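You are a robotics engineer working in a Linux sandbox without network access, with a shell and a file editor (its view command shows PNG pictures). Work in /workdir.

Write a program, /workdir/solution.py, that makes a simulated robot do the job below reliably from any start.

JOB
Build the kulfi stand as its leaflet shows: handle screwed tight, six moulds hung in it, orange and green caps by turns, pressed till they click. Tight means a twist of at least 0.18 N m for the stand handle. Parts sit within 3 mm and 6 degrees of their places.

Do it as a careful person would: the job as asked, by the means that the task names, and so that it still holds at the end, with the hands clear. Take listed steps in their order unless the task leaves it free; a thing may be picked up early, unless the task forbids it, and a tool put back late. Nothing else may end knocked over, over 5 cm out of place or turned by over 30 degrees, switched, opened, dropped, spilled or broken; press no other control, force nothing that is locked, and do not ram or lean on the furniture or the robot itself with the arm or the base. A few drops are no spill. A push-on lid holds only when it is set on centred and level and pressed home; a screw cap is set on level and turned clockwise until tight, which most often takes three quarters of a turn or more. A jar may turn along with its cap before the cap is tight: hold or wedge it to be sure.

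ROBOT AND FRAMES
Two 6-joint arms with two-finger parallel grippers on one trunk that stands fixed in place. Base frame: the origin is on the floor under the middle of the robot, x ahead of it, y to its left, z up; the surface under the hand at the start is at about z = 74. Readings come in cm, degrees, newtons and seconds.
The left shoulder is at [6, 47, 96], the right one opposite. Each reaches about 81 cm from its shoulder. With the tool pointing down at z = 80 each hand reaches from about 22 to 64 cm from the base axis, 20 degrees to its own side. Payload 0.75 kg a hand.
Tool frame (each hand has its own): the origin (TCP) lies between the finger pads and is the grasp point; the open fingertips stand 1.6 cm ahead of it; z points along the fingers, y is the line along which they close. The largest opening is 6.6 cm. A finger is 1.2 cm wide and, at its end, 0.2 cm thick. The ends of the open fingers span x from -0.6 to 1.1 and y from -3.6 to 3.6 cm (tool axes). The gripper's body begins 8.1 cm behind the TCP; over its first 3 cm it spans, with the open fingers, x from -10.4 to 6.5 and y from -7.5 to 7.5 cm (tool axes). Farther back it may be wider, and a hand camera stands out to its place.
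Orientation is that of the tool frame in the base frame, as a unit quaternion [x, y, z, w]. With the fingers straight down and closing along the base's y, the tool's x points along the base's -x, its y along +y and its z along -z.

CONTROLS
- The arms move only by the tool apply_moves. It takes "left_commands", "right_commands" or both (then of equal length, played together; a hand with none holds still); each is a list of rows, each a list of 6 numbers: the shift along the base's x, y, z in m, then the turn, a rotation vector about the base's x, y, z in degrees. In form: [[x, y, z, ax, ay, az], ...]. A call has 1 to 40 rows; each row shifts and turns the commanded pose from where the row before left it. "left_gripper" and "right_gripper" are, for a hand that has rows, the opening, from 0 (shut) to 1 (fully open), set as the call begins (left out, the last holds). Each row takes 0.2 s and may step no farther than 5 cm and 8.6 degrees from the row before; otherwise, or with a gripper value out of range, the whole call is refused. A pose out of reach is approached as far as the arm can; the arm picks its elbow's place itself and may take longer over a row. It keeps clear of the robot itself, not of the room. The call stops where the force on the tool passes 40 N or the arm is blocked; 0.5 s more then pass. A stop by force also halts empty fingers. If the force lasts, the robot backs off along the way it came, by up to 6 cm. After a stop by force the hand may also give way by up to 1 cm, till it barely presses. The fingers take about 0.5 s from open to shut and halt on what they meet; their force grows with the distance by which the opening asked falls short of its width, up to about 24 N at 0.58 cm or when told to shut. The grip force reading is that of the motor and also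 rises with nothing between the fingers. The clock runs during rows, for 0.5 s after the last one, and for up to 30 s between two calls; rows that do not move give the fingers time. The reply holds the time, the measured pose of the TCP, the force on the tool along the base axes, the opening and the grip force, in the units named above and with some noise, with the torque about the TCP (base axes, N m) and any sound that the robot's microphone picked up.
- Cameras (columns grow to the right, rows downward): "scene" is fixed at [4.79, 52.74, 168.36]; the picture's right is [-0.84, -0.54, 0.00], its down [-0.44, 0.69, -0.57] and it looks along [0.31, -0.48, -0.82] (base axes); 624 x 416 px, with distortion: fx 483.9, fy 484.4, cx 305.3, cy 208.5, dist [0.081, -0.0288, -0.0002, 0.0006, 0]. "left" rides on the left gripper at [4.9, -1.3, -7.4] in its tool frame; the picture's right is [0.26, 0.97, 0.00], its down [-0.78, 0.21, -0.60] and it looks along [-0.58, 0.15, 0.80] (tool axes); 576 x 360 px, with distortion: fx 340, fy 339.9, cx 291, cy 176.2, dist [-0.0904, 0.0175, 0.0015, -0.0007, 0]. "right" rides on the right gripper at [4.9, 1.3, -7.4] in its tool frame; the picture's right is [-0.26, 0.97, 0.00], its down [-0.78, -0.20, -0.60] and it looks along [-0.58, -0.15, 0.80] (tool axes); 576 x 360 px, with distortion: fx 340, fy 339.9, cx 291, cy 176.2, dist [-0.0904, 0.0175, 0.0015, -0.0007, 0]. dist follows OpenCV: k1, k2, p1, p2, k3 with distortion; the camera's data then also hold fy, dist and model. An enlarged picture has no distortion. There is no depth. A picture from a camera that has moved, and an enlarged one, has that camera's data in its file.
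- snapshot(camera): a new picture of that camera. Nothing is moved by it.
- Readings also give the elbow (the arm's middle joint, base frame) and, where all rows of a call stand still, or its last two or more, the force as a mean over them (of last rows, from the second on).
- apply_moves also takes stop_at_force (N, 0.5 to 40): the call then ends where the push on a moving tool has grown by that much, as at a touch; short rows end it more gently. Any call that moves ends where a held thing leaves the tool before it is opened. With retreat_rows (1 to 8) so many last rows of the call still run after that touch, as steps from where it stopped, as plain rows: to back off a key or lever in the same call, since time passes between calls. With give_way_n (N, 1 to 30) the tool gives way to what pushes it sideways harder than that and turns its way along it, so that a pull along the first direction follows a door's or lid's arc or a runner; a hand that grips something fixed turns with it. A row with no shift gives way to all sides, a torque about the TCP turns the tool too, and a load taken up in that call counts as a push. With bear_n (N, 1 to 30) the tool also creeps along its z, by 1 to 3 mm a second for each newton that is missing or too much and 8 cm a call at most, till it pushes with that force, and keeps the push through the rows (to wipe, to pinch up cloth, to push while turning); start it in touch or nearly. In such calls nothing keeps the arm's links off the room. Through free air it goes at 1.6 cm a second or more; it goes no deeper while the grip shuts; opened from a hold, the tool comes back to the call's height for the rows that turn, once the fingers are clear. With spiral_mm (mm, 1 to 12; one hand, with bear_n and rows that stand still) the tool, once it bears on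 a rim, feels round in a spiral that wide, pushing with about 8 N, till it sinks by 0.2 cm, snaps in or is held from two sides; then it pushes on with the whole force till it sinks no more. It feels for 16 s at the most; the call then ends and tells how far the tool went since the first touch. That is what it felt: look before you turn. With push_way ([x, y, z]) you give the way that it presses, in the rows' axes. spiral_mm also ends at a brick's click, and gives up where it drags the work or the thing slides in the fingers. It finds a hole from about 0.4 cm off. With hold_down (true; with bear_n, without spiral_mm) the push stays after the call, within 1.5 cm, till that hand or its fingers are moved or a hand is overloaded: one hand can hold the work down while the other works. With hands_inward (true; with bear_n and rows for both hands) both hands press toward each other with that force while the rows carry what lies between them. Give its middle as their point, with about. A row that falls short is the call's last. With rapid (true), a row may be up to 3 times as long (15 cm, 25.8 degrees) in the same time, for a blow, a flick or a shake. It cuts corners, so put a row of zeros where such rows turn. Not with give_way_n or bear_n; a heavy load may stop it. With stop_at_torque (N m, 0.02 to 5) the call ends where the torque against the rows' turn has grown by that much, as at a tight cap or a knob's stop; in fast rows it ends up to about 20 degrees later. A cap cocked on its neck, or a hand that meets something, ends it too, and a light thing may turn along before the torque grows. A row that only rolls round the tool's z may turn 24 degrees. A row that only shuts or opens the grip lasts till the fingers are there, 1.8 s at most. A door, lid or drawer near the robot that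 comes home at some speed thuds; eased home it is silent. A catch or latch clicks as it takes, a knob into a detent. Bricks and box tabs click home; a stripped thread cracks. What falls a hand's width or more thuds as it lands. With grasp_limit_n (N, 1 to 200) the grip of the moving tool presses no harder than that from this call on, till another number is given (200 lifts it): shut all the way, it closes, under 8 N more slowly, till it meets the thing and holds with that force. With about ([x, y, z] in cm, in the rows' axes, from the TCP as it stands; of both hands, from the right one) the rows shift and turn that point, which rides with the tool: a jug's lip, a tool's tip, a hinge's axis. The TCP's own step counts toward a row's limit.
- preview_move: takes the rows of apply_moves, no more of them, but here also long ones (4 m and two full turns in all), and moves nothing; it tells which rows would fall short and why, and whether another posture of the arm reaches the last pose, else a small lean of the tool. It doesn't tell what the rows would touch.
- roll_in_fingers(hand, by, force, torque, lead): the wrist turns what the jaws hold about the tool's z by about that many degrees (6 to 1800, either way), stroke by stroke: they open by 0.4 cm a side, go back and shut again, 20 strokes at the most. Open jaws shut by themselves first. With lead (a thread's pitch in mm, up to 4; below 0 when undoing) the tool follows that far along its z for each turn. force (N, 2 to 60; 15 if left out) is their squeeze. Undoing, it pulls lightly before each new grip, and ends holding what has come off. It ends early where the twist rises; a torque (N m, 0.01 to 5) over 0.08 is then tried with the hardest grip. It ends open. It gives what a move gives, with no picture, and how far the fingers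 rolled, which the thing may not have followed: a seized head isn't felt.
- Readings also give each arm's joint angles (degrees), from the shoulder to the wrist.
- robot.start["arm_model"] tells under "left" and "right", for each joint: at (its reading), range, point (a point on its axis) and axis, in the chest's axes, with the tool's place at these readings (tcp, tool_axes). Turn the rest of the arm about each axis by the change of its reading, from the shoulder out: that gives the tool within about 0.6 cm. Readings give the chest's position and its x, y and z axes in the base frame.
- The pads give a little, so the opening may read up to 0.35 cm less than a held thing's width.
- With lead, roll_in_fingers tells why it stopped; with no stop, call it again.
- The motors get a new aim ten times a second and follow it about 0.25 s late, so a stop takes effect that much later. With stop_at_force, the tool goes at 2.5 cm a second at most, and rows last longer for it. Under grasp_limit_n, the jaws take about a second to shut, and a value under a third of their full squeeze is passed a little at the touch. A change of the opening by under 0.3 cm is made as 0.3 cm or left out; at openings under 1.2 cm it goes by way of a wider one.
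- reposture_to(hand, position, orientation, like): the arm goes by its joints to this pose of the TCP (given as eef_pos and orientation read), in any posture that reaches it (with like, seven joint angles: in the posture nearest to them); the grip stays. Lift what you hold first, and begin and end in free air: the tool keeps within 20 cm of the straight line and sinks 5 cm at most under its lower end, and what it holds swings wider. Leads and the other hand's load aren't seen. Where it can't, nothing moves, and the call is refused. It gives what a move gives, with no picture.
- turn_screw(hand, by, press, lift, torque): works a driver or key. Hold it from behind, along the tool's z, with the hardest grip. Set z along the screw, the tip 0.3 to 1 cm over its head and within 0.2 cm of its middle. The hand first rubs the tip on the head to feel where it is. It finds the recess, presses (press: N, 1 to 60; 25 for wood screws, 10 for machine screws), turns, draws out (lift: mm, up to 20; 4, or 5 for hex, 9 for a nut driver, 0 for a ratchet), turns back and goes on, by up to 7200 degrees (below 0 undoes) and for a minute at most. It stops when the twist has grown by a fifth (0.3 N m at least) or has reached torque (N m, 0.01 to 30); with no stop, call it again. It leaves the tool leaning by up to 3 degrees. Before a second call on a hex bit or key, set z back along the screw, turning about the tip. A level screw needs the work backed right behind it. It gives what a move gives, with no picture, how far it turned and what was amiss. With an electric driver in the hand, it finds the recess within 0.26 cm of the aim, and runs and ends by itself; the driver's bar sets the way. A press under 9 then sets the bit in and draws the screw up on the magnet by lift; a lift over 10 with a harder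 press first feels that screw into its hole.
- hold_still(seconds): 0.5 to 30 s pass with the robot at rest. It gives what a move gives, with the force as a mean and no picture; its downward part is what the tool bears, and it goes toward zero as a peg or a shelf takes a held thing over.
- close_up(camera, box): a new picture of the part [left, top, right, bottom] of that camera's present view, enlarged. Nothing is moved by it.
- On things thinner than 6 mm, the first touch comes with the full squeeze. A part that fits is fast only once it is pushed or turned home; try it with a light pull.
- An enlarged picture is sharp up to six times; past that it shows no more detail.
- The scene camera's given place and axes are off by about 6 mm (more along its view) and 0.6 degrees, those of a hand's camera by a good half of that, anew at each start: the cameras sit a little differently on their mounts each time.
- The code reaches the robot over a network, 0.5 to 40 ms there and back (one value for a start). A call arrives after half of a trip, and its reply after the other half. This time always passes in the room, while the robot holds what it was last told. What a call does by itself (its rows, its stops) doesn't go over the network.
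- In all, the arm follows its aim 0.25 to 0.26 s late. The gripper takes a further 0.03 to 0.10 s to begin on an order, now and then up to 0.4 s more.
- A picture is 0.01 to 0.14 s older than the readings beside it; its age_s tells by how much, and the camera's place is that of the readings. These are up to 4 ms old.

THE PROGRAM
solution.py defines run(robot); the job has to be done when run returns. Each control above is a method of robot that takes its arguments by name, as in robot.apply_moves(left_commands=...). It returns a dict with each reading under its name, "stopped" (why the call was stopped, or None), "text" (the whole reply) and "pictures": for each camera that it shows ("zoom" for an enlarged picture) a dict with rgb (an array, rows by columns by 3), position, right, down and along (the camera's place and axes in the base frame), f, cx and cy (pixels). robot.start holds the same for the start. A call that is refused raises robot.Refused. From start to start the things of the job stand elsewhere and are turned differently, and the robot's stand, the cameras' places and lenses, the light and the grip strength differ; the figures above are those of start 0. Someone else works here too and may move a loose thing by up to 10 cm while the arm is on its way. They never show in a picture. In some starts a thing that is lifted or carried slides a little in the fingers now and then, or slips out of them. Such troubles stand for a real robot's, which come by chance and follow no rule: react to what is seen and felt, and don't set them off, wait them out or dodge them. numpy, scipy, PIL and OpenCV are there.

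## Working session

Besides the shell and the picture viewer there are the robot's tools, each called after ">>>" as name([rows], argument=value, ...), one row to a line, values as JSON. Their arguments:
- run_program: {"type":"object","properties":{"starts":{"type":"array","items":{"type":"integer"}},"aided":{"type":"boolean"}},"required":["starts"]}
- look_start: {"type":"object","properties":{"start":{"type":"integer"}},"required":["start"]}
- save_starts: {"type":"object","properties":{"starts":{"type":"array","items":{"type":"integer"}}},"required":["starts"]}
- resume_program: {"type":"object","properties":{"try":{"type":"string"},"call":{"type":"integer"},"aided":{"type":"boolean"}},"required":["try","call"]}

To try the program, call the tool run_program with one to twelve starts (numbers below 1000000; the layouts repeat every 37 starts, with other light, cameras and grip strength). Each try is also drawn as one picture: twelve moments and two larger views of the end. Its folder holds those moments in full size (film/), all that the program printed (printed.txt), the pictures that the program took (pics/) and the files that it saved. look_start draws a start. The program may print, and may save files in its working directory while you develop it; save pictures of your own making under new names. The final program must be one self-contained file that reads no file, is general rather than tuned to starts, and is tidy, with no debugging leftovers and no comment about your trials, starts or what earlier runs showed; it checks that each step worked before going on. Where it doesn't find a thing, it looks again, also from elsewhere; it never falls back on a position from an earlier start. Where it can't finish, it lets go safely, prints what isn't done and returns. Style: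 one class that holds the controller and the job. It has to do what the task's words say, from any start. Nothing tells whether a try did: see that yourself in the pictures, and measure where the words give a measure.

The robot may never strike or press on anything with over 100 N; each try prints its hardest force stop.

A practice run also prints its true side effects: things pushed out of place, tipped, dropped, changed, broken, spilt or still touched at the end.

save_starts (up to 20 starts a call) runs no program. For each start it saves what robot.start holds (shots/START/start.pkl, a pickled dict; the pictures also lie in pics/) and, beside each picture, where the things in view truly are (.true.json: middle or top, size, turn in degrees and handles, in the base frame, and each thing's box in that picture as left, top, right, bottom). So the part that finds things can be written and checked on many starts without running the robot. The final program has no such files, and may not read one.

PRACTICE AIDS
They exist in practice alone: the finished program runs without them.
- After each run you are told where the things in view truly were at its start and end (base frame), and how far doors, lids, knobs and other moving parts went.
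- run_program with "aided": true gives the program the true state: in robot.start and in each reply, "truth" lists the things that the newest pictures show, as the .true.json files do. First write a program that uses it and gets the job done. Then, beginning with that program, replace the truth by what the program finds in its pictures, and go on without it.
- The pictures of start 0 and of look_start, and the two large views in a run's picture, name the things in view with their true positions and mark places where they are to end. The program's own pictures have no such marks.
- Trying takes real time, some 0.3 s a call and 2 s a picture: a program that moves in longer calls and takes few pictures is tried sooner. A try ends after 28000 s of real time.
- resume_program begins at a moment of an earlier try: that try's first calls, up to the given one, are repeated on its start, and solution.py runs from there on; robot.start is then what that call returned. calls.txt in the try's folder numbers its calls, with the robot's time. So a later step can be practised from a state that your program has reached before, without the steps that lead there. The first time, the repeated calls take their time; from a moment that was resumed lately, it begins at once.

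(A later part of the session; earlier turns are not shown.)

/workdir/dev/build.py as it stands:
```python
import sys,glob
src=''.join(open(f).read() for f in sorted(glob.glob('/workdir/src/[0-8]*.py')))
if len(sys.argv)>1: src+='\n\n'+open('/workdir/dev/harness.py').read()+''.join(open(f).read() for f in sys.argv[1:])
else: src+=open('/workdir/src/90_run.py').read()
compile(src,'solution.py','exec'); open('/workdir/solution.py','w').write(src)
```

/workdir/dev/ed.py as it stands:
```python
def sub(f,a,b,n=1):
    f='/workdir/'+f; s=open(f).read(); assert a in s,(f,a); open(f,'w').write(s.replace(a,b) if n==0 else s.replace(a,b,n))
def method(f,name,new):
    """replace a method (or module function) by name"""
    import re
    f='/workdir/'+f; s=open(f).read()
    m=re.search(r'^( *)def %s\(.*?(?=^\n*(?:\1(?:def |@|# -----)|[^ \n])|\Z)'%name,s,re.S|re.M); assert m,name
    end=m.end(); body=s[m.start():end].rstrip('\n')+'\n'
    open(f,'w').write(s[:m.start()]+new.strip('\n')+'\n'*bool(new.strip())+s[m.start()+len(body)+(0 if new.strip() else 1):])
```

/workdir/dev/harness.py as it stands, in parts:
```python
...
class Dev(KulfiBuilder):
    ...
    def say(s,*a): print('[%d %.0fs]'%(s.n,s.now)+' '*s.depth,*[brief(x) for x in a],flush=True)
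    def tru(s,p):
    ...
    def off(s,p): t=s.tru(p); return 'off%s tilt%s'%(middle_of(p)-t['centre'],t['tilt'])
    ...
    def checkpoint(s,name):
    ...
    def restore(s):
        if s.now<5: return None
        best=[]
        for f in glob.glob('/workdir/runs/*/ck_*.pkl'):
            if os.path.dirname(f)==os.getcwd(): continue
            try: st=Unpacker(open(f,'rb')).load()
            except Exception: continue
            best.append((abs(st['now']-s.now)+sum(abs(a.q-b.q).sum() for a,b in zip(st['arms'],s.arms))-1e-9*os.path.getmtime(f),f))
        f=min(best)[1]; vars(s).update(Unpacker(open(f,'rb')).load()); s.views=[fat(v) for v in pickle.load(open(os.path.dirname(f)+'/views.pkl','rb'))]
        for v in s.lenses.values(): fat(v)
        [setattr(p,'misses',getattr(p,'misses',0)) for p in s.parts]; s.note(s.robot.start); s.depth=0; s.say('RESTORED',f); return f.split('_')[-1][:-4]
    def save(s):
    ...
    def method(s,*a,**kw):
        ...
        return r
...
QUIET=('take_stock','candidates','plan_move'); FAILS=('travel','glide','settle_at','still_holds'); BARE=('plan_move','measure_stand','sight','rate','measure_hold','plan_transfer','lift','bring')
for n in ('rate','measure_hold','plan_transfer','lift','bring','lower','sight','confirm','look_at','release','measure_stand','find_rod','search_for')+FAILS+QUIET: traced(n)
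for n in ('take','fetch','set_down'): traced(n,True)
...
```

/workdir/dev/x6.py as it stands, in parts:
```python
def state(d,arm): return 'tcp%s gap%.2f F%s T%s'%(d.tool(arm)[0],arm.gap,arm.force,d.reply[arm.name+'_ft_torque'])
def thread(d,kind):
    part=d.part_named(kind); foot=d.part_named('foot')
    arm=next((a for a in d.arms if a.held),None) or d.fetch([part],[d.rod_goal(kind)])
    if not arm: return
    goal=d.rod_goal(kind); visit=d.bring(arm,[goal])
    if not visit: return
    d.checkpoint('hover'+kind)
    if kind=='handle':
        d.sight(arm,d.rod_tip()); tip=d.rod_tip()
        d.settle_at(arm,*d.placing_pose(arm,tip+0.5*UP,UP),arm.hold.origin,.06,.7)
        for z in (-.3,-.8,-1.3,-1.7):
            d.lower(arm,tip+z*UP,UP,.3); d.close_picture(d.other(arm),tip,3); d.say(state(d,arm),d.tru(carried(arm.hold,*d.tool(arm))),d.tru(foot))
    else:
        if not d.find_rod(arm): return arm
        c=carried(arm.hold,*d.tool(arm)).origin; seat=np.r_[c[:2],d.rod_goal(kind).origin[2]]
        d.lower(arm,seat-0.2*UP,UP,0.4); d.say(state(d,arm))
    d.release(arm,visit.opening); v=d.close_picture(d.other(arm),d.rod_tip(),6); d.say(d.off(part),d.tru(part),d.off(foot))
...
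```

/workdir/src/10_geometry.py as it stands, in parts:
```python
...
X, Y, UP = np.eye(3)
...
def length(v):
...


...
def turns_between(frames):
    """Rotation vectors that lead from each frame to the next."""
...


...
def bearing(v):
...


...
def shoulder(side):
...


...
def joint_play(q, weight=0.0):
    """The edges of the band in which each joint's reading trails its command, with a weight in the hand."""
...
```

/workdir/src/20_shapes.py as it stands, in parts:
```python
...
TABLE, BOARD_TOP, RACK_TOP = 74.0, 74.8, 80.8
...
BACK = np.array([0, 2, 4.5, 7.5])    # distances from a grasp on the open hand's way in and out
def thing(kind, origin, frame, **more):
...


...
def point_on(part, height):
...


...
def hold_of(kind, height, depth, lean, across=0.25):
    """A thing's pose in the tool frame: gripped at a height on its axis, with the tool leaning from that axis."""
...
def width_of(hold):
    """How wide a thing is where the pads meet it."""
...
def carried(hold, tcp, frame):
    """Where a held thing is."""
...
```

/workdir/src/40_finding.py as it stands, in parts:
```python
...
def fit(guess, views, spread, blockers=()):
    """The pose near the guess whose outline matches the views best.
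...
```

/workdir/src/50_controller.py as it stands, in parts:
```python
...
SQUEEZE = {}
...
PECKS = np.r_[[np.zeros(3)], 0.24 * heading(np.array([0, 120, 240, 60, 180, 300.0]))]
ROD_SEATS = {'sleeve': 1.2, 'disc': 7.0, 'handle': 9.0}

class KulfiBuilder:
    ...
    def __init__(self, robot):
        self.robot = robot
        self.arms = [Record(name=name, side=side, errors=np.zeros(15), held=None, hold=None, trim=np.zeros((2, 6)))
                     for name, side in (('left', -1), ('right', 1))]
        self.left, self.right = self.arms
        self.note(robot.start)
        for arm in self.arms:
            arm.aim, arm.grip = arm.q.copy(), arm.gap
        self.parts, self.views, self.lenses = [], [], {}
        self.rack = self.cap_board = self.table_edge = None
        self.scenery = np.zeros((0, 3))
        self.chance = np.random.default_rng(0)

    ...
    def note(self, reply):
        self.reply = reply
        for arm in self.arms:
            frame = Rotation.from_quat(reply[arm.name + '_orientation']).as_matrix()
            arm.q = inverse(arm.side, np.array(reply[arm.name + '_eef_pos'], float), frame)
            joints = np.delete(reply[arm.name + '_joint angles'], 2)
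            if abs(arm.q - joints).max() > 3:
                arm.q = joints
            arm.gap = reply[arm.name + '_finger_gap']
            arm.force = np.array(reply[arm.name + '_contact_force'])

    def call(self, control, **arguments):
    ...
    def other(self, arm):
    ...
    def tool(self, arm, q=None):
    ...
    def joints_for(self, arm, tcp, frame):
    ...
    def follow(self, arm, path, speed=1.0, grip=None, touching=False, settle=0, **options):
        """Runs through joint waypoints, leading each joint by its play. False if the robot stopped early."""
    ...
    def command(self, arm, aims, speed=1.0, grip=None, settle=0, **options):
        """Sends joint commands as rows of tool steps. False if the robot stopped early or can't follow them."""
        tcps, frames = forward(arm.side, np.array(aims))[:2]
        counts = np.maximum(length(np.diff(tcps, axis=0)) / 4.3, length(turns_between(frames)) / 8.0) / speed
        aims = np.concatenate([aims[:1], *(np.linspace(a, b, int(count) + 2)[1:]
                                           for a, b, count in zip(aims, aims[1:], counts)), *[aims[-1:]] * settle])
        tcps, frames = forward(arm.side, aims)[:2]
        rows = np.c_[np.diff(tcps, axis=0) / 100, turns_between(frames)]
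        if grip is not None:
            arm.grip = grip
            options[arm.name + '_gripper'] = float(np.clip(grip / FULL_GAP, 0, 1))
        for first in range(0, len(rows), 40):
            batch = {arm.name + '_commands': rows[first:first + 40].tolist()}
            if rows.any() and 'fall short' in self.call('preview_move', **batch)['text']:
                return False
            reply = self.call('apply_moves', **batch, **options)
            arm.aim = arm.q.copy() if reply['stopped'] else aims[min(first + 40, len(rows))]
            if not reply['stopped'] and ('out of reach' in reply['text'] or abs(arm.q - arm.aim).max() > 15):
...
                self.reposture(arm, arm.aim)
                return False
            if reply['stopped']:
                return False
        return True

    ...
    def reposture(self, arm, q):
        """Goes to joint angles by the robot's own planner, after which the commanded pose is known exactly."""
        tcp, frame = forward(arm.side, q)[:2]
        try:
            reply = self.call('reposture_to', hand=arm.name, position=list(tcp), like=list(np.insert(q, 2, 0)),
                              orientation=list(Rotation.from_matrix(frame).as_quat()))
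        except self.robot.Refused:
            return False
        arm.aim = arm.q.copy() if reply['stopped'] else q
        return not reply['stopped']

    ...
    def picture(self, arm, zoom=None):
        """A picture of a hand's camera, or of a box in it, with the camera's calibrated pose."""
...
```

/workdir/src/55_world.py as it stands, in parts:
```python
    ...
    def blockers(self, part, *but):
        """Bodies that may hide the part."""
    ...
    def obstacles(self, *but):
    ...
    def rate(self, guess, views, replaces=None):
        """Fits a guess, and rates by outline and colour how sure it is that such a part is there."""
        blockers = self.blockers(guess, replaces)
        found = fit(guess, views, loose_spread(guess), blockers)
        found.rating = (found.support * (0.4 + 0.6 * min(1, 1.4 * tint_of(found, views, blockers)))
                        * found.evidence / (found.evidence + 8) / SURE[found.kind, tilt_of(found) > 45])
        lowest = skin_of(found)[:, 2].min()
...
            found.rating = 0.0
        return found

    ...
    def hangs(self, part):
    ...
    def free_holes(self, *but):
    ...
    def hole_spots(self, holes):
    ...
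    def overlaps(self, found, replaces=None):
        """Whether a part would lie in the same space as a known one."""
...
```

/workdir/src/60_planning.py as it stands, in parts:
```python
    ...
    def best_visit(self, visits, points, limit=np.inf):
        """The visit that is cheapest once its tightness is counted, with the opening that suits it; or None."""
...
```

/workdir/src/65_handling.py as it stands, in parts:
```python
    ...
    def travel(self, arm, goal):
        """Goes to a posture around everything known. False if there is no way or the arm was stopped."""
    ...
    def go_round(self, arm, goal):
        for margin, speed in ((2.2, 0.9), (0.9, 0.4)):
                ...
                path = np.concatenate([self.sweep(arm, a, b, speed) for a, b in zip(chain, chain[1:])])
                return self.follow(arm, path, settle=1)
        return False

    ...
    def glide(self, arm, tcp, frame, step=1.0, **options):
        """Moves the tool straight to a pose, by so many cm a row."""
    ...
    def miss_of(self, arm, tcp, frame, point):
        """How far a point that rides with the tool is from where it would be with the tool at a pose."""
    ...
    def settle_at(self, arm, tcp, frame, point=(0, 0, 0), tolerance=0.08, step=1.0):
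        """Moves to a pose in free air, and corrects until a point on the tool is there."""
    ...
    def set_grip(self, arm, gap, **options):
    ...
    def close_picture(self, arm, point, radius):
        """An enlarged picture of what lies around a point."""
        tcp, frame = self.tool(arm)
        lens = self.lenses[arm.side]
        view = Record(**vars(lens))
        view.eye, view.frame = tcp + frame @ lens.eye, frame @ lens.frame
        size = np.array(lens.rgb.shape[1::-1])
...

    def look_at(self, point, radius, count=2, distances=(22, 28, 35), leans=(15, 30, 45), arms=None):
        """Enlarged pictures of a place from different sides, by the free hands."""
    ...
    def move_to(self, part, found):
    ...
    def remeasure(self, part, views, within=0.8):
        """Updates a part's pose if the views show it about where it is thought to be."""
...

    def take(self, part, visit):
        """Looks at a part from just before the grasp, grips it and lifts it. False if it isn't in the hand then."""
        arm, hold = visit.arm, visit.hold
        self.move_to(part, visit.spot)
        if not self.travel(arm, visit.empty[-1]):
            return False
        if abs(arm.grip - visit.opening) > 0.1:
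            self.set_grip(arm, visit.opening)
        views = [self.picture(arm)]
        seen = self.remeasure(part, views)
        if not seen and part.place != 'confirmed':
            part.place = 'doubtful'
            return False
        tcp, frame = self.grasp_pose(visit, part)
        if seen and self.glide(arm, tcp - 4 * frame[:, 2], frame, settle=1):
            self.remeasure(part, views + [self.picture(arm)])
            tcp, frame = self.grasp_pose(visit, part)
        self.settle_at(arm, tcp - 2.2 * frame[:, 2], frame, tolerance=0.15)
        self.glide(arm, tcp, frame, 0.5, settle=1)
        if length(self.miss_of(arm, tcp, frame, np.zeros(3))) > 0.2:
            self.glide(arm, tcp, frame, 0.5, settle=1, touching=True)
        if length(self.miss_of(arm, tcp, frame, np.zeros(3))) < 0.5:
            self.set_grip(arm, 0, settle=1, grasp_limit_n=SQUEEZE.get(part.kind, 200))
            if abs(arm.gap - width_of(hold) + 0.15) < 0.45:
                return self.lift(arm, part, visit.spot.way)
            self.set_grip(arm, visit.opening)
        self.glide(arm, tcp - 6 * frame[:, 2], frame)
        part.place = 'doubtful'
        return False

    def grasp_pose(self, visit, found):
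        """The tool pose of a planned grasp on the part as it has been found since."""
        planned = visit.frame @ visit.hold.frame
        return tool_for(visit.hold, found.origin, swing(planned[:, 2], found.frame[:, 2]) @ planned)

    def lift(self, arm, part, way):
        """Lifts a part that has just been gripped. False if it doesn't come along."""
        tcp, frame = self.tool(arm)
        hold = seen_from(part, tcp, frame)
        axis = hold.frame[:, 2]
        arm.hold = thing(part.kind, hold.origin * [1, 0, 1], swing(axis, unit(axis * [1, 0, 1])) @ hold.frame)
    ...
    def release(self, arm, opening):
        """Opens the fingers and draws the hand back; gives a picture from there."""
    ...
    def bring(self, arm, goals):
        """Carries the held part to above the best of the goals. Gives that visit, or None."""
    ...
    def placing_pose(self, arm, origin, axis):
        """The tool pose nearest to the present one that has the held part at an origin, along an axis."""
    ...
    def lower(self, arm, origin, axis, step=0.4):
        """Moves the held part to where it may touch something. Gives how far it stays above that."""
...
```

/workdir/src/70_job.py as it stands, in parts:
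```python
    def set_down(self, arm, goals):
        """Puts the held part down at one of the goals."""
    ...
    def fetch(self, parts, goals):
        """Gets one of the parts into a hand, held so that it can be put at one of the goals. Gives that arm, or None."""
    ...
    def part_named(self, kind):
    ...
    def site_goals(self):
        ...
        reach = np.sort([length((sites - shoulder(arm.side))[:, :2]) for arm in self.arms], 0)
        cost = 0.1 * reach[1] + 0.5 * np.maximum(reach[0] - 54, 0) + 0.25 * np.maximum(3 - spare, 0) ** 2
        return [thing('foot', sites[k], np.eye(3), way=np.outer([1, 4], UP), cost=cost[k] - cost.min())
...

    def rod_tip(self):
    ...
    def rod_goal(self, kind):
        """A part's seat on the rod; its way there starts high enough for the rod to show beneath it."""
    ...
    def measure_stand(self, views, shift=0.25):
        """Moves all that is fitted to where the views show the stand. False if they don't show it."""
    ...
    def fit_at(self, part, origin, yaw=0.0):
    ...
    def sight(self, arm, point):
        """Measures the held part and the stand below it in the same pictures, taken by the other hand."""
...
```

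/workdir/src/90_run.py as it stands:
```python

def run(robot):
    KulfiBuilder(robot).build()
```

```bash
cd /workdir && python3 - <<'E'
import sys; sys.path.insert(0,'dev')
from ed import *
sub('src/50_controller.py','''        counts = np.maximum(length(np.diff(tcps, axis=0)) / 4.3, length(turns_between(frames)) / 8.0) / speed
''','''        angles = np.maximum(length(turns_between(frames)), abs(np.diff(aims, axis=0))[:, 5])
        counts = np.maximum(length(np.diff(tcps, axis=0)) / 4.3, angles / 8.0) / speed
''')
open('dev/x7.py','w').write('''def state(d,arm): return 'tcp%s gap%.2f F%s T%s'%(d.tool(arm)[0],arm.gap,arm.force,d.reply[arm.name+'_ft_torque'])
def show(d,arm,*a):
    s='q7 %.1f lag %.2f '%(arm.q[5],arm.aim[5]-arm.q[5])+state(d,arm)
    d.close_picture(d.other(arm),d.part_named('handle').origin,8)
    d.say(*a,s,' '.join('%s %s %s'%(t['name'][:8],t['yaw'],t.get('foot_top_z')) for t in d.latest if any(k in t['name'] for k in('handle','foot','disc')) and 'yaw' in t))
def experiment(d):
    d.restore(); arm=d.right; tcp,frame=d.tool(arm); J=np.array([0,0,0,0,0,1.])
    d.glide(arm,tcp-0.6*UP,frame,.3,settle=1,touching=True); show(d,arm)
    for stroke in range(8):
        ok=d.command(arm,[arm.aim,arm.aim*(1-J)-160*J],speed=2.8,settle=2,stop_at_torque=.3); show(d,arm,stroke)
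        if not ok: break
        d.set_grip(arm,4.2); d.command(arm,[arm.aim,arm.aim*(1-J)+160*J],speed=2.8); d.set_grip(arm,0,settle=1); d.say(state(d,arm))
        d.glide(arm,d.tool(arm)[0]-0.3*UP,d.tool(arm)[1],.3,settle=1,touching=True)
    d.checkpoint('stopped')
    for i in range(8):
        d.command(arm,[arm.aim,arm.aim-4*J],settle=2); show(d,arm,i)
''')
E
python3 dev/build.py dev/x7.py
```

```text
(no output)
```

>>> resume_program(try="019_start1", call=344, aided=true)

```text
start 1: the program ran to its end; ended at 473 s after 99 calls; force stops 0; side effects: kulfi handle is still touched; picture: runs/020_start1/film.png
truly, at the start (base frame, cm): kulfi stand foot middle [34.2, -8.6, 79.1], turned 2.0 degrees; black sleeve middle [55.6, 7.4, 76.9], turned -61.0 degrees; holed disc middle [50.5, -35.1, 75.8], turned -88.0 degrees; kulfi mould middle [41.4, 32.8, 79.1], turned 159.0 degrees; kulfi mould middle [45.0, 25.0, 79.5], turned 90.0 degrees; kulfi mould middle [53.0, 25.0, 79.5], turned 90.0 degrees; kulfi mould middle [28.3, 22.6, 79.1], turned 53.0 degrees; kulfi mould middle [45.0, 17.0, 79.5], turned 90.0 degrees; kulfi mould middle [53.0, 17.0, 79.5], turned 90.0 degrees; stand handle middle [24.0, 17.6, 75.7], turned 129.0 degrees; orange cap middle [24.5, -25.7, 75.3], turned -92.0 degrees; green cap middle [26.6, -46.3, 75.5], turned 120.0 degrees; orange cap middle [25.3, -35.6, 75.4], turned 98.0 degrees; green cap middle [31.2, -21.7, 75.3], turned 5.0 degrees; orange cap middle [37.0, -35.4, 75.6], turned 92.0 degrees; green cap middle [37.2, -43.2, 75.6], turned 92.0 degrees
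truly, at the end (base frame, cm): kulfi stand foot middle [28.0, -0.1, 79.1], turned 22.0 degrees; holed disc middle [28.0, -0.1, 82.0], turned -44.0 degrees; kulfi mould middle [41.4, 32.8, 79.1], turned 159.0 degrees; kulfi mould middle [45.0, 25.0, 79.5], turned 90.0 degrees; kulfi mould middle [53.0, 25.0, 79.5], turned 90.0 degrees; kulfi mould middle [28.3, 22.6, 79.1], turned 53.0 degrees; kulfi mould middle [45.0, 17.0, 79.5], turned 90.0 degrees; kulfi mould middle [53.0, 17.0, 79.5], turned 90.0 degrees; stand handle middle [28.0, -0.1, 87.7], turned 29.0 degrees; orange cap middle [24.5, -25.7, 75.3], turned -92.0 degrees; green cap middle [26.6, -46.3, 75.5], turned 120.0 degrees; orange cap middle [25.3, -35.6, 75.4], turned 98.0 degrees; green cap middle [31.2, -21.7, 75.3], turned 5.0 degrees; orange cap middle [37.0, -35.4, 75.6], turned 92.0 degrees; green cap middle [37.2, -43.2, 75.6], turned 92.0 degrees; mould board middle [40.5, 21.0, 77.4], turned -90.0 degrees
```

```bash
cd /workdir && W=260 ./p 1 | head -60
```

```text
/workdir/runs/020_start1
[344 380s] RESTORED /workdir/runs/019_start1/ck_344_gripped.pkl
[347 381s] q7 -0.3 lag 0.01 tcp[ 29.91 -48.52 113.74] gap4.58 F[ 2.9 -0.5  2.6] T[0.07, 0.16, 0.0] kulfi st 22.0 [74.0, 84.2] holed di -44.0 [81.0, 83.0] stand ha 29.0 [83.5, 91.9]
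[350 384s] 0 q7 -160.2 lag 0.16 tcp[ 29.93 -48.59 113.66] gap4.58 F[ 0.7 -0.1 -0.7] T[-0.04, -0.1, 0.0] kulfi st 22.0 [74.0, 84.2] holed di -44.0 [81.0, 83.0] stand ha 29.0 [83.5, 91.9]
[354 390s] tcp[ 29.9  -48.62 113.67] gap0.00 F[ 0.1  0.1 -0.9] T[-0.04, -0.01, -0.02]
[359 395s] 1 q7 -160.1 lag 0.05 tcp[ 29.87 -48.65 113.4 ] gap0.00 F[ 1.5 -0.4  1.6] T[0.02, 0.11, -0.02] kulfi st 22.0 [74.0, 84.2] holed di -44.0 [81.0, 83.0] stand ha 29.0 [83.5, 91.9]
[363 400s] tcp[ 29.88 -48.67 113.4 ] gap0.00 F[ 1.3 -0.3  0.5] T[0.01, 0.0, 0.01]
[368 405s] 2 q7 -160.2 lag 0.15 tcp[ 29.87 -48.74 113.14] gap0.00 F[ 2.5 -0.8  0.7] T[-0.02, 0.0, -0.05] kulfi st 22.0 [74.0, 84.2] holed di -44.0 [81.0, 83.0] stand ha 29.0 [83.5, 91.9]
[372 410s] tcp[ 29.82 -48.7  113.17] gap0.00 F[0.7 0.5 0.3] T[-0.02, 0.0, 0.0]
[377 415s] 3 q7 -159.8 lag -0.18 tcp[ 29.78 -48.74 112.89] gap0.00 F[ 1.2  0.  -0.3] T[-0.03, -0.04, -0.03] kulfi st 22.0 [74.0, 84.2] holed di -44.0 [81.0, 83.0] stand ha 29.0 [83.5, 91.9]
[381 421s] tcp[ 29.78 -48.69 112.89] gap0.00 F[ 1.3  0.1 -0.1] T[-0.04, -0.07, 0.04]
[386 426s] 4 q7 -159.8 lag -0.22 tcp[ 29.76 -48.7  112.71] gap0.00 F[ 2.1 -0.2  1.1] T[0.02, 0.06, -0.01] kulfi st 22.0 [74.0, 84.2] holed di -44.0 [81.0, 83.0] stand ha 29.0 [83.5, 91.9]
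[390 431s] tcp[ 29.74 -48.74 112.71] gap0.00 F[3.5 0.1 3.2] T[0.01, 0.05, -0.03]
[395 436s] 5 q7 -159.7 lag -0.31 tcp[ 29.77 -48.69 112.49] gap0.00 F[ 2.6 -0.2  2.4] T[-0.04, 0.17, -0.03] kulfi st 22.0 [74.0, 84.2] holed di -44.0 [81.0, 83.0] stand ha 29.0 [83.5, 91.9]
[399 442s] tcp[ 29.75 -48.81 112.44] gap0.00 F[ 1.6 -0.1  1.1] T[0.03, 0.11, -0.04]
[404 446s] 6 q7 -159.5 lag -0.47 tcp[ 29.7  -48.87 112.22] gap0.00 F[1.5 0.7 1.3] T[0.01, -0.01, 0.01] kulfi st 22.0 [74.0, 84.2] holed di -44.0 [81.0, 83.0] stand ha 29.0 [83.5, 91.9]
[408 452s] tcp[ 29.69 -48.89 112.22] gap0.00 F[1.4 1.9 2. ] T[-0.03, 0.13, -0.03]
[413 457s] 7 q7 -159.8 lag -0.20 tcp[ 29.67 -48.91 112.  ] gap0.00 F[0.7 0.3 0.4] T[0.01, 0.03, 0.0] kulfi st 22.0 [74.0, 84.2] holed di -44.0 [81.0, 83.0] stand ha 29.0 [83.5, 91.9]
[417 462s] tcp[ 29.66 -48.89 112.  ] gap0.00 F[ 1.3 -0.1  0.3] T[-0.03, -0.01, -0.04]
[419 463s] CHECKPOINT stopped
[422 465s] 0 q7 156.3 lag -0.20 tcp[ 29.69 -48.93 111.86] gap0.00 F[1.5 0.5 1.5] T[-0.04, 0.1, -0.05] kulfi st 22.0 [74.0, 84.2] holed di -44.0 [81.0, 83.0] stand ha 29.0 [83.5, 91.9]
[425 466s] 1 q7 152.2 lag -0.16 tcp[ 29.68 -48.88 111.82] gap0.00 F[ 2.9 -0.3  2.8] T[-0.02, 0.06, -0.01] kulfi st 22.0 [74.0, 84.2] holed di -44.0 [81.0, 83.0] stand ha 29.0 [83.5, 91.9]
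[428 467s] 2 q7 148.6 lag -0.50 tcp[ 29.68 -48.86 111.82] gap0.00 F[1.1 0.  0.6] T[-0.02, 0.01, -0.03] kulfi st 22.0 [74.0, 84.2] holed di -44.0 [81.0, 83.0] stand ha 29.0 [83.5, 91.9]
[431 468s] 3 q7 144.4 lag -0.29 tcp[ 29.68 -48.88 111.82] gap0.00 F[ 0.8  0.3 -1.2] T[0.02, -0.07, 0.02] kulfi st 22.0 [74.0, 84.2] holed di -44.0 [81.0, 83.0] stand ha 29.0 [83.5, 91.9]
[434 469s] 4 q7 140.5 lag -0.47 tcp[ 29.69 -48.88 111.83] gap0.00 F[3.1 0.  1.9] T[-0.04, 0.1, -0.04] kulfi st 22.0 [74.0, 84.2] holed di -44.0 [81.0, 83.0] stand ha 29.0 [83.5, 91.9]
[437 470s] 5 q7 136.3 lag -0.22 tcp[ 29.7  -48.86 111.83] gap0.00 F[ 1.5 -0.3  0.1] T[0.01, 0.05, 0.04] kulfi st 22.0 [74.0, 84.2] holed di -44.0 [81.0, 83.0] stand ha 29.0 [83.5, 91.9]
[440 472s] 6 q7 132.2 lag -0.09 tcp[ 29.69 -48.93 111.83] gap0.00 F[1.5 0.4 1.7] T[-0.04, 0.12, -0.02] kulfi st 22.0 [74.0, 84.2] holed di -44.0 [81.0, 83.0] stand ha 29.0 [83.5, 91.9]
[443 473s] 7 q7 128.3 lag -0.22 tcp[ 29.7  -48.94 111.82] gap0.00 F[ 2.1 -0.8  2.2] T[-0.03, 0.04, -0.01] kulfi st 22.0 [74.0, 84.2] holed di -44.0 [81.0, 83.0] stand ha 29.0 [83.5, 91.9]
[443 473s] real 154 s, cpu 1 s
```

```bash
cd /workdir
sed -i 's/arm=d.right;/arm=d.left;/' dev/x7.py && python3 dev/build.py dev/x7.py
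```

```text
(no output)
```

>>> resume_program(try="019_start1", call=344, aided=true)

```text
start 1: the program ran to its end; ended at 437 s after 66 calls; force stops 0; side effects: kulfi handle is still touched; picture: runs/021_start1/film.png
truly, at the start (base frame, cm): kulfi stand foot middle [34.2, -8.6, 79.1], turned 2.0 degrees; black sleeve middle [55.6, 7.4, 76.9], turned -61.0 degrees; holed disc middle [50.5, -35.1, 75.8], turned -88.0 degrees; kulfi mould middle [41.4, 32.8, 79.1], turned 159.0 degrees; kulfi mould middle [45.0, 25.0, 79.5], turned 90.0 degrees; kulfi mould middle [53.0, 25.0, 79.5], turned 90.0 degrees; kulfi mould middle [28.3, 22.6, 79.1], turned 53.0 degrees; kulfi mould middle [45.0, 17.0, 79.5], turned 90.0 degrees; kulfi mould middle [53.0, 17.0, 79.5], turned 90.0 degrees; stand handle middle [24.0, 17.6, 75.7], turned 129.0 degrees; orange cap middle [24.5, -25.7, 75.3], turned -92.0 degrees; green cap middle [26.6, -46.3, 75.5], turned 120.0 degrees; orange cap middle [25.3, -35.6, 75.4], turned 98.0 degrees; green cap middle [31.2, -21.7, 75.3], turned 5.0 degrees; orange cap middle [37.0, -35.4, 75.6], turned 92.0 degrees; green cap middle [37.2, -43.2, 75.6], turned 92.0 degrees
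truly, at the end (base frame, cm): kulfi stand foot middle [28.5, 0.1, 79.1], turned -13.0 degrees; holed disc middle [28.4, 0.0, 82.0], turned -78.0 degrees; kulfi mould middle [41.4, 32.8, 79.1], turned 159.0 degrees; kulfi mould middle [45.0, 25.0, 79.5], turned 90.0 degrees; kulfi mould middle [53.0, 25.0, 79.5], turned 90.0 degrees; kulfi mould middle [28.3, 22.6, 79.1], turned 53.0 degrees; kulfi mould middle [45.0, 17.0, 79.5], turned 90.0 degrees; kulfi mould middle [53.0, 17.0, 79.5], turned 90.0 degrees; stand handle middle [28.5, 0.1, 87.2], turned -37.0 degrees; orange cap middle [24.5, -25.7, 75.3], turned -92.0 degrees; green cap middle [26.6, -46.3, 75.5], turned 120.0 degrees; orange cap middle [25.3, -35.6, 75.4], turned 98.0 degrees; green cap middle [31.2, -21.7, 75.3], turned 5.0 degrees; orange cap middle [37.0, -35.4, 75.6], turned 92.0 degrees; green cap middle [37.2, -43.2, 75.6], turned 92.0 degrees; mould board middle [40.5, 21.0, 77.4], turned -90.0 degrees
```

```bash
cd /workdir && W=240 ./p 1 | head -40
```

```text
/workdir/runs/021_start1
[344 380s] RESTORED /workdir/runs/019_start1/ck_344_gripped.pkl
[347 381s] q7 148.3 lag -0.19 tcp[28.3  -0.02 91.31] gap2.76 F[ 1.3 -3.  16.1] T[0.33, 0.22, -0.01] kulfi st 22.0 [74.0, 84.2] holed di -44.0 [81.0, 83.0] stand ha 29.0 [83.5, 91.9]
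[350 385s] 0 q7 -159.5 lag -0.54 tcp[28.47  0.01 91.19] gap2.76 F[0.8 1.7 5.7] T[-0.1, 0.3, 0.07] kulfi st 21.0 [74.0, 84.2] holed di -45.0 [81.0, 83.0] stand ha 81.0 [83.4, 91.8]
[354 391s] tcp[28.36  0.02 90.65] gap2.76 F[1.1 0.1 0.1] T[-0.02, 0.35, 0.04]
[359 396s] 1 q7 -159.4 lag -0.57 tcp[28.51  0.03 90.55] gap2.76 F[ 1.3 -0.3  2.5] T[-0.06, 0.01, 0.02] kulfi st 20.0 [74.0, 84.2] holed di -45.0 [81.0, 83.0] stand ha 123.0 [83.3, 91.7]
[363 402s] tcp[28.45  0.15 89.97] gap2.58 F[ 2.3 -1.3 -0.5] T[0.12, 0.23, 0.0]
[368 407s] 2 q7 -159.4 lag -0.59 tcp[28.45  0.12 89.8 ] gap2.55 F[-1.1  3.9  3.4] T[-0.07, -0.15, 0.01] kulfi st 20.0 [74.0, 84.2] holed di -45.0 [81.0, 83.0] stand ha 164.0 [83.2, 91.6]
[372 413s] tcp[28.43  0.18 89.41] gap2.44 F[ 3.  -1.2  0.2] T[0.16, 0.26, 0.01]
[377 418s] 3 q7 -159.2 lag -0.78 tcp[28.45  0.13 89.21] gap2.42 F[ 1.2 -2.5 10.7] T[0.24, -0.12, 0.04] kulfi st 20.0 [74.0, 84.2] holed di -45.0 [81.0, 83.0] stand ha -156.0 [83.1, 91.5]
[381 424s] tcp[28.44  0.21 88.84] gap2.32 F[ 0.9 -0.6 -1. ] T[0.02, 0.11, 0.02]
[385 428s] STOPPED apply_moves stopped in row 12 (left hand): the torque grew by the amount asked; the commanded pose is now the measured one
[386 428s] 4 q7 -56.2 lag 0.00 tcp[28.37  0.06 88.6 ] gap2.25 F[ 2.2 -3.9  2.5] T[0.2, 0.14, -0.45] kulfi st 11.0 [74.0, 84.2] holed di -55.0 [81.0, 83.0] stand ha -13.0 [83.0, 91.4]
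[386 428s] CHECKPOINT stopped
[389 429s] 0 q7 -54.8 lag -5.40 tcp[28.37  0.06 88.6 ] gap2.25 F[-1.8  0.7  0.1] T[-0.06, -0.12, 0.44] kulfi st 11.0 [74.0, 84.2] holed di -54.0 [81.0, 83.0] stand ha -12.0 [83.0, 91.4]
[392 431s] 1 q7 -59.2 lag -5.06 tcp[28.39  0.09 88.6 ] gap2.25 F[-1.5  2.2 -4.4] T[-0.12, -0.02, 0.38] kulfi st 8.0 [74.0, 84.2] holed di -57.0 [81.0, 83.0] stand ha -15.0 [83.0, 91.4]
[395 432s] 2 q7 -63.3 lag -4.94 tcp[28.42  0.11 88.59] gap2.25 F[-0.6  2.2 -4.1] T[-0.12, 0.03, 0.36] kulfi st 5.0 [74.0, 84.2] holed di -60.0 [81.0, 83.0] stand ha -18.0 [83.0, 91.4]
[398 433s] 3 q7 -67.2 lag -5.06 tcp[28.44  0.15 88.59] gap2.25 F[-2.6  4.8 -4.6] T[-0.15, -0.09, 0.33] kulfi st 2.0 [74.0, 84.2] holed di -63.0 [81.0, 83.0] stand ha -22.0 [83.0, 91.4]
[401 434s] 4 q7 -71.3 lag -4.88 tcp[28.47  0.19 88.58] gap2.23 F[-3.   5.  -4.5] T[-0.28, -0.28, 0.35] kulfi st -2.0 [74.0, 84.2] holed di -67.0 [81.0, 83.0] stand ha -26.0 [83.0, 91.4]
[404 435s] 5 q7 -74.8 lag -5.43 tcp[28.47  0.19 88.59] gap2.23 F[ 1.8 -1.7 -0.4] T[0.21, 0.14, 0.46] kulfi st -5.0 [74.0, 84.2] holed di -70.0 [81.0, 83.0] stand ha -29.0 [83.0, 91.4]
[407 436s] 6 q7 -79.6 lag -4.60 tcp[28.5   0.2  88.58] gap2.23 F[-2.4  5.7 -5. ] T[-0.23, -0.19, 0.35] kulfi st -9.0 [74.0, 84.2] holed di -74.0 [81.0, 83.0] stand ha -33.0 [83.0, 91.4]
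[410 437s] 7 q7 -84.2 lag -4.04 tcp[28.53  0.18 88.57] gap2.23 F[-2.7  7.8 -5.7] T[-0.4, -0.18, 0.22] kulfi st -13.0 [74.0, 84.2] holed di -78.0 [81.0, 83.0] stand ha -37.0 [83.0, 91.4]
[410 437s] real 96 s, cpu 1 s
```

```bash
cd /workdir
python3 - <<'E'
import sys,re; sys.path.insert(0,'dev')
from ed import *
sub('src/50_controller.py',"arm.aim, arm.grip = arm.q.copy(), arm.gap","arm.aim, arm.grip, arm.astray = arm.q.copy(), arm.gap, True")
sub('src/50_controller.py',"""            arm.force = np.array(reply[arm.name + '_contact_force'])
""","""            arm.force, arm.torque = (np.array(reply[arm.name + name]) for name in ('_contact_force', '_ft_torque'))
""")
sub('src/50_controller.py',"""            arm.aim = arm.q.copy() if reply['stopped'] else aims[min(first + 40, len(rows))]
            if not reply['stopped'] and ('out of reach' in reply['text'] or abs(arm.q - arm.aim).max() > 15):
                arm.aim = arm.q - joint_play(arm.q).mean(0)
                self.reposture(arm, arm.aim)
                return False
            if reply['stopped']:
                return False
""","""            arm.aim = aims[min(first + 40, len(rows))]
            if reply['stopped']:
                arm.aim, arm.astray = arm.q.copy(), True
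                return False
            if 'out of reach' in reply['text'] or abs(arm.q - arm.aim).max() > 15:
                arm.aim, arm.astray = arm.q - joint_play(arm.q).mean(0), True
                self.reposture(arm, arm.aim)
                return False
""")
sub('src/50_controller.py',"""        arm.aim = arm.q.copy() if reply['stopped'] else q
        return not reply['stopped']""","""        arm.astray = bool(reply['stopped'])
        arm.aim = arm.q.copy() if arm.astray else q
        return not arm.astray""")
sub('src/65_handling.py',"""                return self.follow(arm, path, settle=1)
""","""                arrived = self.follow(arm, path, settle=1)
                if arrived and arm.astray:
                    self.reposture(arm, arm.aim)
                return arrived
""")
sub('src/55_world.py',"""        if not (TABLE - 0.6 < lowest < BOARD_TOP + 1.2 or self.hangs(found)) or self.overlaps(found, replaces):
""","""        possible = (TABLE - 0.6 < lowest < BOARD_TOP + 1.2 or self.hangs(found)) and not self.overlaps(found, replaces)
        if not possible and not (replaces and replaces.place == 'fitted'):
""")
method('src/65_handling.py','take','''
    def take(self, part, visit):
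        """Grips a part and lifts it. False if it isn't in the hand then."""
        if self.grip(part, visit):
            return self.lift(visit.arm, part, visit.spot.way)
        part.place = 'doubtful'
        return False

    def grip(self, part, visit):
        """Looks at a part from just before the grasp, and shuts the fingers on it. False if they don't find it."""
        arm = visit.arm
        self.move_to(part, visit.spot)
        if not self.travel(arm, visit.empty[-1]):
            return False
        if abs(arm.grip - visit.opening) > 0.1:
            self.set_grip(arm, visit.opening)
        views = [self.picture(arm)]
        seen = self.remeasure(part, views)
        if not seen and part.place != 'confirmed':
            return False
        tcp, frame = self.grasp_pose(visit, part)
        if seen and self.glide(arm, tcp - 4 * frame[:, 2], frame, settle=1):
            self.remeasure(part, views + [self.picture(arm)])
            tcp, frame = self.grasp_pose(visit, part)
        self.settle_at(arm, tcp - 2.2 * frame[:, 2], frame, tolerance=0.15)
        self.glide(arm, tcp, frame, 0.5, settle=1)
        if length(self.miss_of(arm, tcp, frame, np.zeros(3))) > 0.2:
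            self.glide(arm, tcp, frame, 0.5, settle=1, touching=True)
        if length(self.miss_of(arm, tcp, frame, np.zeros(3))) < 0.5:
            self.set_grip(arm, 0, settle=1, grasp_limit_n=SQUEEZE.get(part.kind, 200))
            if abs(arm.gap - width_of(visit.hold) + 0.15) < 0.45:
                return True
            self.set_grip(arm, visit.opening)
        self.withdraw(arm)
        return False

    def withdraw(self, arm):
        """Draws the open hand back along its fingers."""
        tcp, frame = self.tool(arm)
        self.glide(arm, tcp - BACK[1] * frame[:, 2], frame, 0.6)
        self.glide(arm, tcp - BACK[-1] * frame[:, 2], frame, 1.5, settle=1)
''')
sub('src/65_handling.py',"""        tcp, frame = self.tool(arm)
        self.glide(arm, tcp - BACK[1] * frame[:, 2], frame, 0.6)
        self.glide(arm, tcp - BACK[-1] * frame[:, 2], frame, 1.5, settle=1)
        return self.picture(arm)""","""        self.withdraw(arm)
        return self.picture(arm)""")
sub('src/70_job.py',"0.5 * np.maximum(reach[0] - 54, 0)","1.5 * np.maximum(reach[0] - 54, 0)")
open('src/70_job.py','a').write('''
    def roll(self, arm, to, sink=0.0, **options):
        """Turns the wrist to an angle, counted clockwise from above, while the hand sinks by so much."""
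        tcp, frame = self.tool(arm, arm.aim)
        lowered = self.joints_for(arm, tcp - sink * UP, frame)
        if sink:
            self.command(arm, [arm.aim, lowered])
        return self.command(arm, [arm.aim, np.r_[arm.aim[:5], arm.side * to]], 2.8, settle=2, **options)

    def tighten(self, arm):
        """Turns the gripped handle on slowly, pressing the stand to the table. Gives the greatest twist felt."""
        twist = 0.0
        for sink in (0.4, 0.3, 0, 0.3, 0, 0.3, 0, 0):
            self.roll(arm, arm.side * arm.aim[5] + 3, sink)
            twist = max(twist, arm.torque[2])
            if twist > 2 * TIGHT:
                break
        return twist

    def screw_handle(self):
        """Screws the handle down, stroke by stroke, till it is tight."""
        handle = self.part_named('handle')
        spot = thing('handle', handle.origin, np.eye(3), way=UP[None])
        visits = [visit for arm in self.arms for visit in self.visits(arm, hold_of('handle', 7.15, 0.6, 0, 0), [spot])
                  if arm.side * visit.empty[0, 5] < -130]
        visit = self.best_visit(sorted(visits, key=lambda each: each.cost), self.obstacles(handle))
        if not visit or not self.grip(handle, visit):
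            return False
        arm, twist = visit.arm, 0.0
        for _ in range(10):
            if not self.roll(arm, STROKE, 0.13, stop_at_torque=0.15) or arm.torque[2] > 0.12:
                twist = self.tighten(arm)
            self.set_grip(arm, visit.opening)
            if twist > 1.4 * TIGHT:
                break
            self.roll(arm, -STROKE)
            self.set_grip(arm, 0, settle=1)
        self.set_grip(arm, visit.opening)
        self.withdraw(arm)
        return twist > 1.4 * TIGHT
''')
sub('src/50_controller.py',"ROD_SEATS =","TIGHT, STROKE = 0.18, 145\nROD_SEATS =")
sub('dev/harness.py',"'search_for')","'search_for','tighten','screw_handle','grip')")
sub('dev/harness.py',"s.note(s.robot.start); s.depth=0;","[setattr(a,'astray',getattr(a,'astray',False)) for a in s.arms]; s.note(s.robot.start); s.depth=0;")
open('dev/x8.py','w').write('''def state(d,arm): return 'tcp%s gap%.2f G%.0f F%s T%s'%(d.tool(arm)[0],arm.gap,d.reply[arm.name+'_gripper_force'],arm.force,arm.torque)
def short(t): return '%s %s yaw%s tilt%s z%s'%(t.get('name'),t['centre'],t['yaw'],t['tilt'],t.get('foot_top_z'))
def experiment(d):
    at=d.restore(); handle=d.part_named('handle'); disc=d.part_named('disc')
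    if at=='handle':
        handle.origin=handle.origin+.5*UP
        d.screw_handle(); views=d.look_at(d.rod_tip(),10); d.measure_stand(views,1.0); d.say(d.off(disc),short(d.tru(disc)),bearing(disc.frame[:,0]),short(d.tru(handle)))
        d.fit_at(handle,d.rod_goal('handle').origin); d.checkpoint('screwed')
        for i in range(2):
            holes=sorted([h for h in d.free_holes() if length(h-disc.origin)<8],key=lambda h:-length(h-shoulder(-1)))
            goals=d.hole_spots(holes[:1]); arm=d.fetch([p for p in d.parts if p.kind=='mould' and p.place!='fitted'],goals)
            part=arm.held; d.set_down(arm,goals); d.say(d.off(part),short(d.tru(part)),short(d.tru(disc))); d.fit_at(part,part.origin)
        d.checkpoint('moulds')
    for mould,kind in zip([p for p in d.parts if p.kind=='mould' and p.place=='fitted'],('orange cap','green cap')):
        top=point_on(mould,8.6); goal=thing(kind,top-1.2*UP,np.eye(3),way=np.outer([1.5,4],UP))
        arm=d.fetch([p for p in d.parts if p.kind==kind and p.place!='fitted'],[goal]); part=arm.held; d.say(state(d,arm))
        visit=d.bring(arm,[goal]); views=d.sight(arm,top); f=fit(mould,views,np.diag([.15,.15,.15,1,1,.01]),d.blockers(mould)); d.say('mould',mould,f,d.off(f),d.off(disc))
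        top=point_on(f,8.6); d.settle_at(arm,*d.placing_pose(arm,top+.5*UP,UP),arm.hold.origin,.06,.7); d.checkpoint('cap')
        for z in (-.4,-.8,-1.2,-1.6,-2,-2.4,-2.8):
            d.lower(arm,top+z*UP,UP,.3); s=state(d,arm); d.close_picture(d.other(arm),top,4); d.say(s,short(d.tru(carried(arm.hold,*d.tool(arm)))),short(d.tru(mould)))
        d.lower(arm,top-1*UP,UP,.3); d.release(arm,visit.opening); d.close_picture(d.other(arm),top,4); d.say(short(d.tru(part))); part.place='fitted'
''')
E
python3 dev/build.py dev/x8.py
```

```text
(no output)
```

>>> resume_program(try="019_start1", call=321, aided=true)

```text
start 1: the program ran to its end; ended at 642 s after 306 calls; force stops 0; side effects: none; picture: runs/022_start1/film.png
truly, at the start (base frame, cm): kulfi stand foot middle [34.2, -8.6, 79.1], turned 2.0 degrees; black sleeve middle [55.6, 7.4, 76.9], turned -61.0 degrees; holed disc middle [50.5, -35.1, 75.8], turned -88.0 degrees; kulfi mould middle [41.4, 32.8, 79.1], turned 159.0 degrees; kulfi mould middle [45.0, 25.0, 79.5], turned 90.0 degrees; kulfi mould middle [53.0, 25.0, 79.5], turned 90.0 degrees; kulfi mould middle [28.3, 22.6, 79.1], turned 53.0 degrees; kulfi mould middle [45.0, 17.0, 79.5], turned 90.0 degrees; kulfi mould middle [53.0, 17.0, 79.5], turned 90.0 degrees; stand handle middle [24.0, 17.6, 75.7], turned 129.0 degrees; orange cap middle [24.5, -25.7, 75.3], turned -92.0 degrees; green cap middle [26.6, -46.3, 75.5], turned 120.0 degrees; orange cap middle [25.3, -35.6, 75.4], turned 98.0 degrees; green cap middle [31.2, -21.7, 75.3], turned 5.0 degrees; orange cap middle [37.0, -35.4, 75.6], turned 92.0 degrees; green cap middle [37.2, -43.2, 75.6], turned 92.0 degrees
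truly, at the end (base frame, cm): kulfi stand foot middle [28.0, -0.2, 79.1], turned 21.0 degrees; black sleeve middle [28.0, -0.2, 78.1], turned -125.0 degrees; holed disc middle [28.0, -0.2, 82.0], turned -44.0 degrees; kulfi mould middle [32.4, -4.4, 80.1], turned 159.0 degrees; kulfi mould middle [26.4, -6.3, 80.1], turned 166.0 degrees; kulfi mould middle [53.0, 25.0, 79.5], turned 90.0 degrees; kulfi mould middle [28.3, 22.6, 79.1], turned 53.0 degrees; kulfi mould middle [45.0, 17.0, 79.5], turned 90.0 degrees; kulfi mould middle [53.0, 17.0, 79.5], turned 90.0 degrees; stand handle middle [28.0, -0.2, 87.2], turned 20.0 degrees; orange cap middle [24.5, -25.7, 75.3], turned -92.0 degrees; green cap middle [26.6, -46.3, 75.5], turned 120.0 degrees; orange cap middle [25.3, -35.6, 75.4], turned 98.0 degrees; green cap middle [31.2, -21.7, 75.3], turned 5.0 degrees; orange cap middle [32.4, -4.4, 84.0], turned 46.0 degrees; green cap middle [26.4, -6.3, 84.0], turned 123.0 degrees
```

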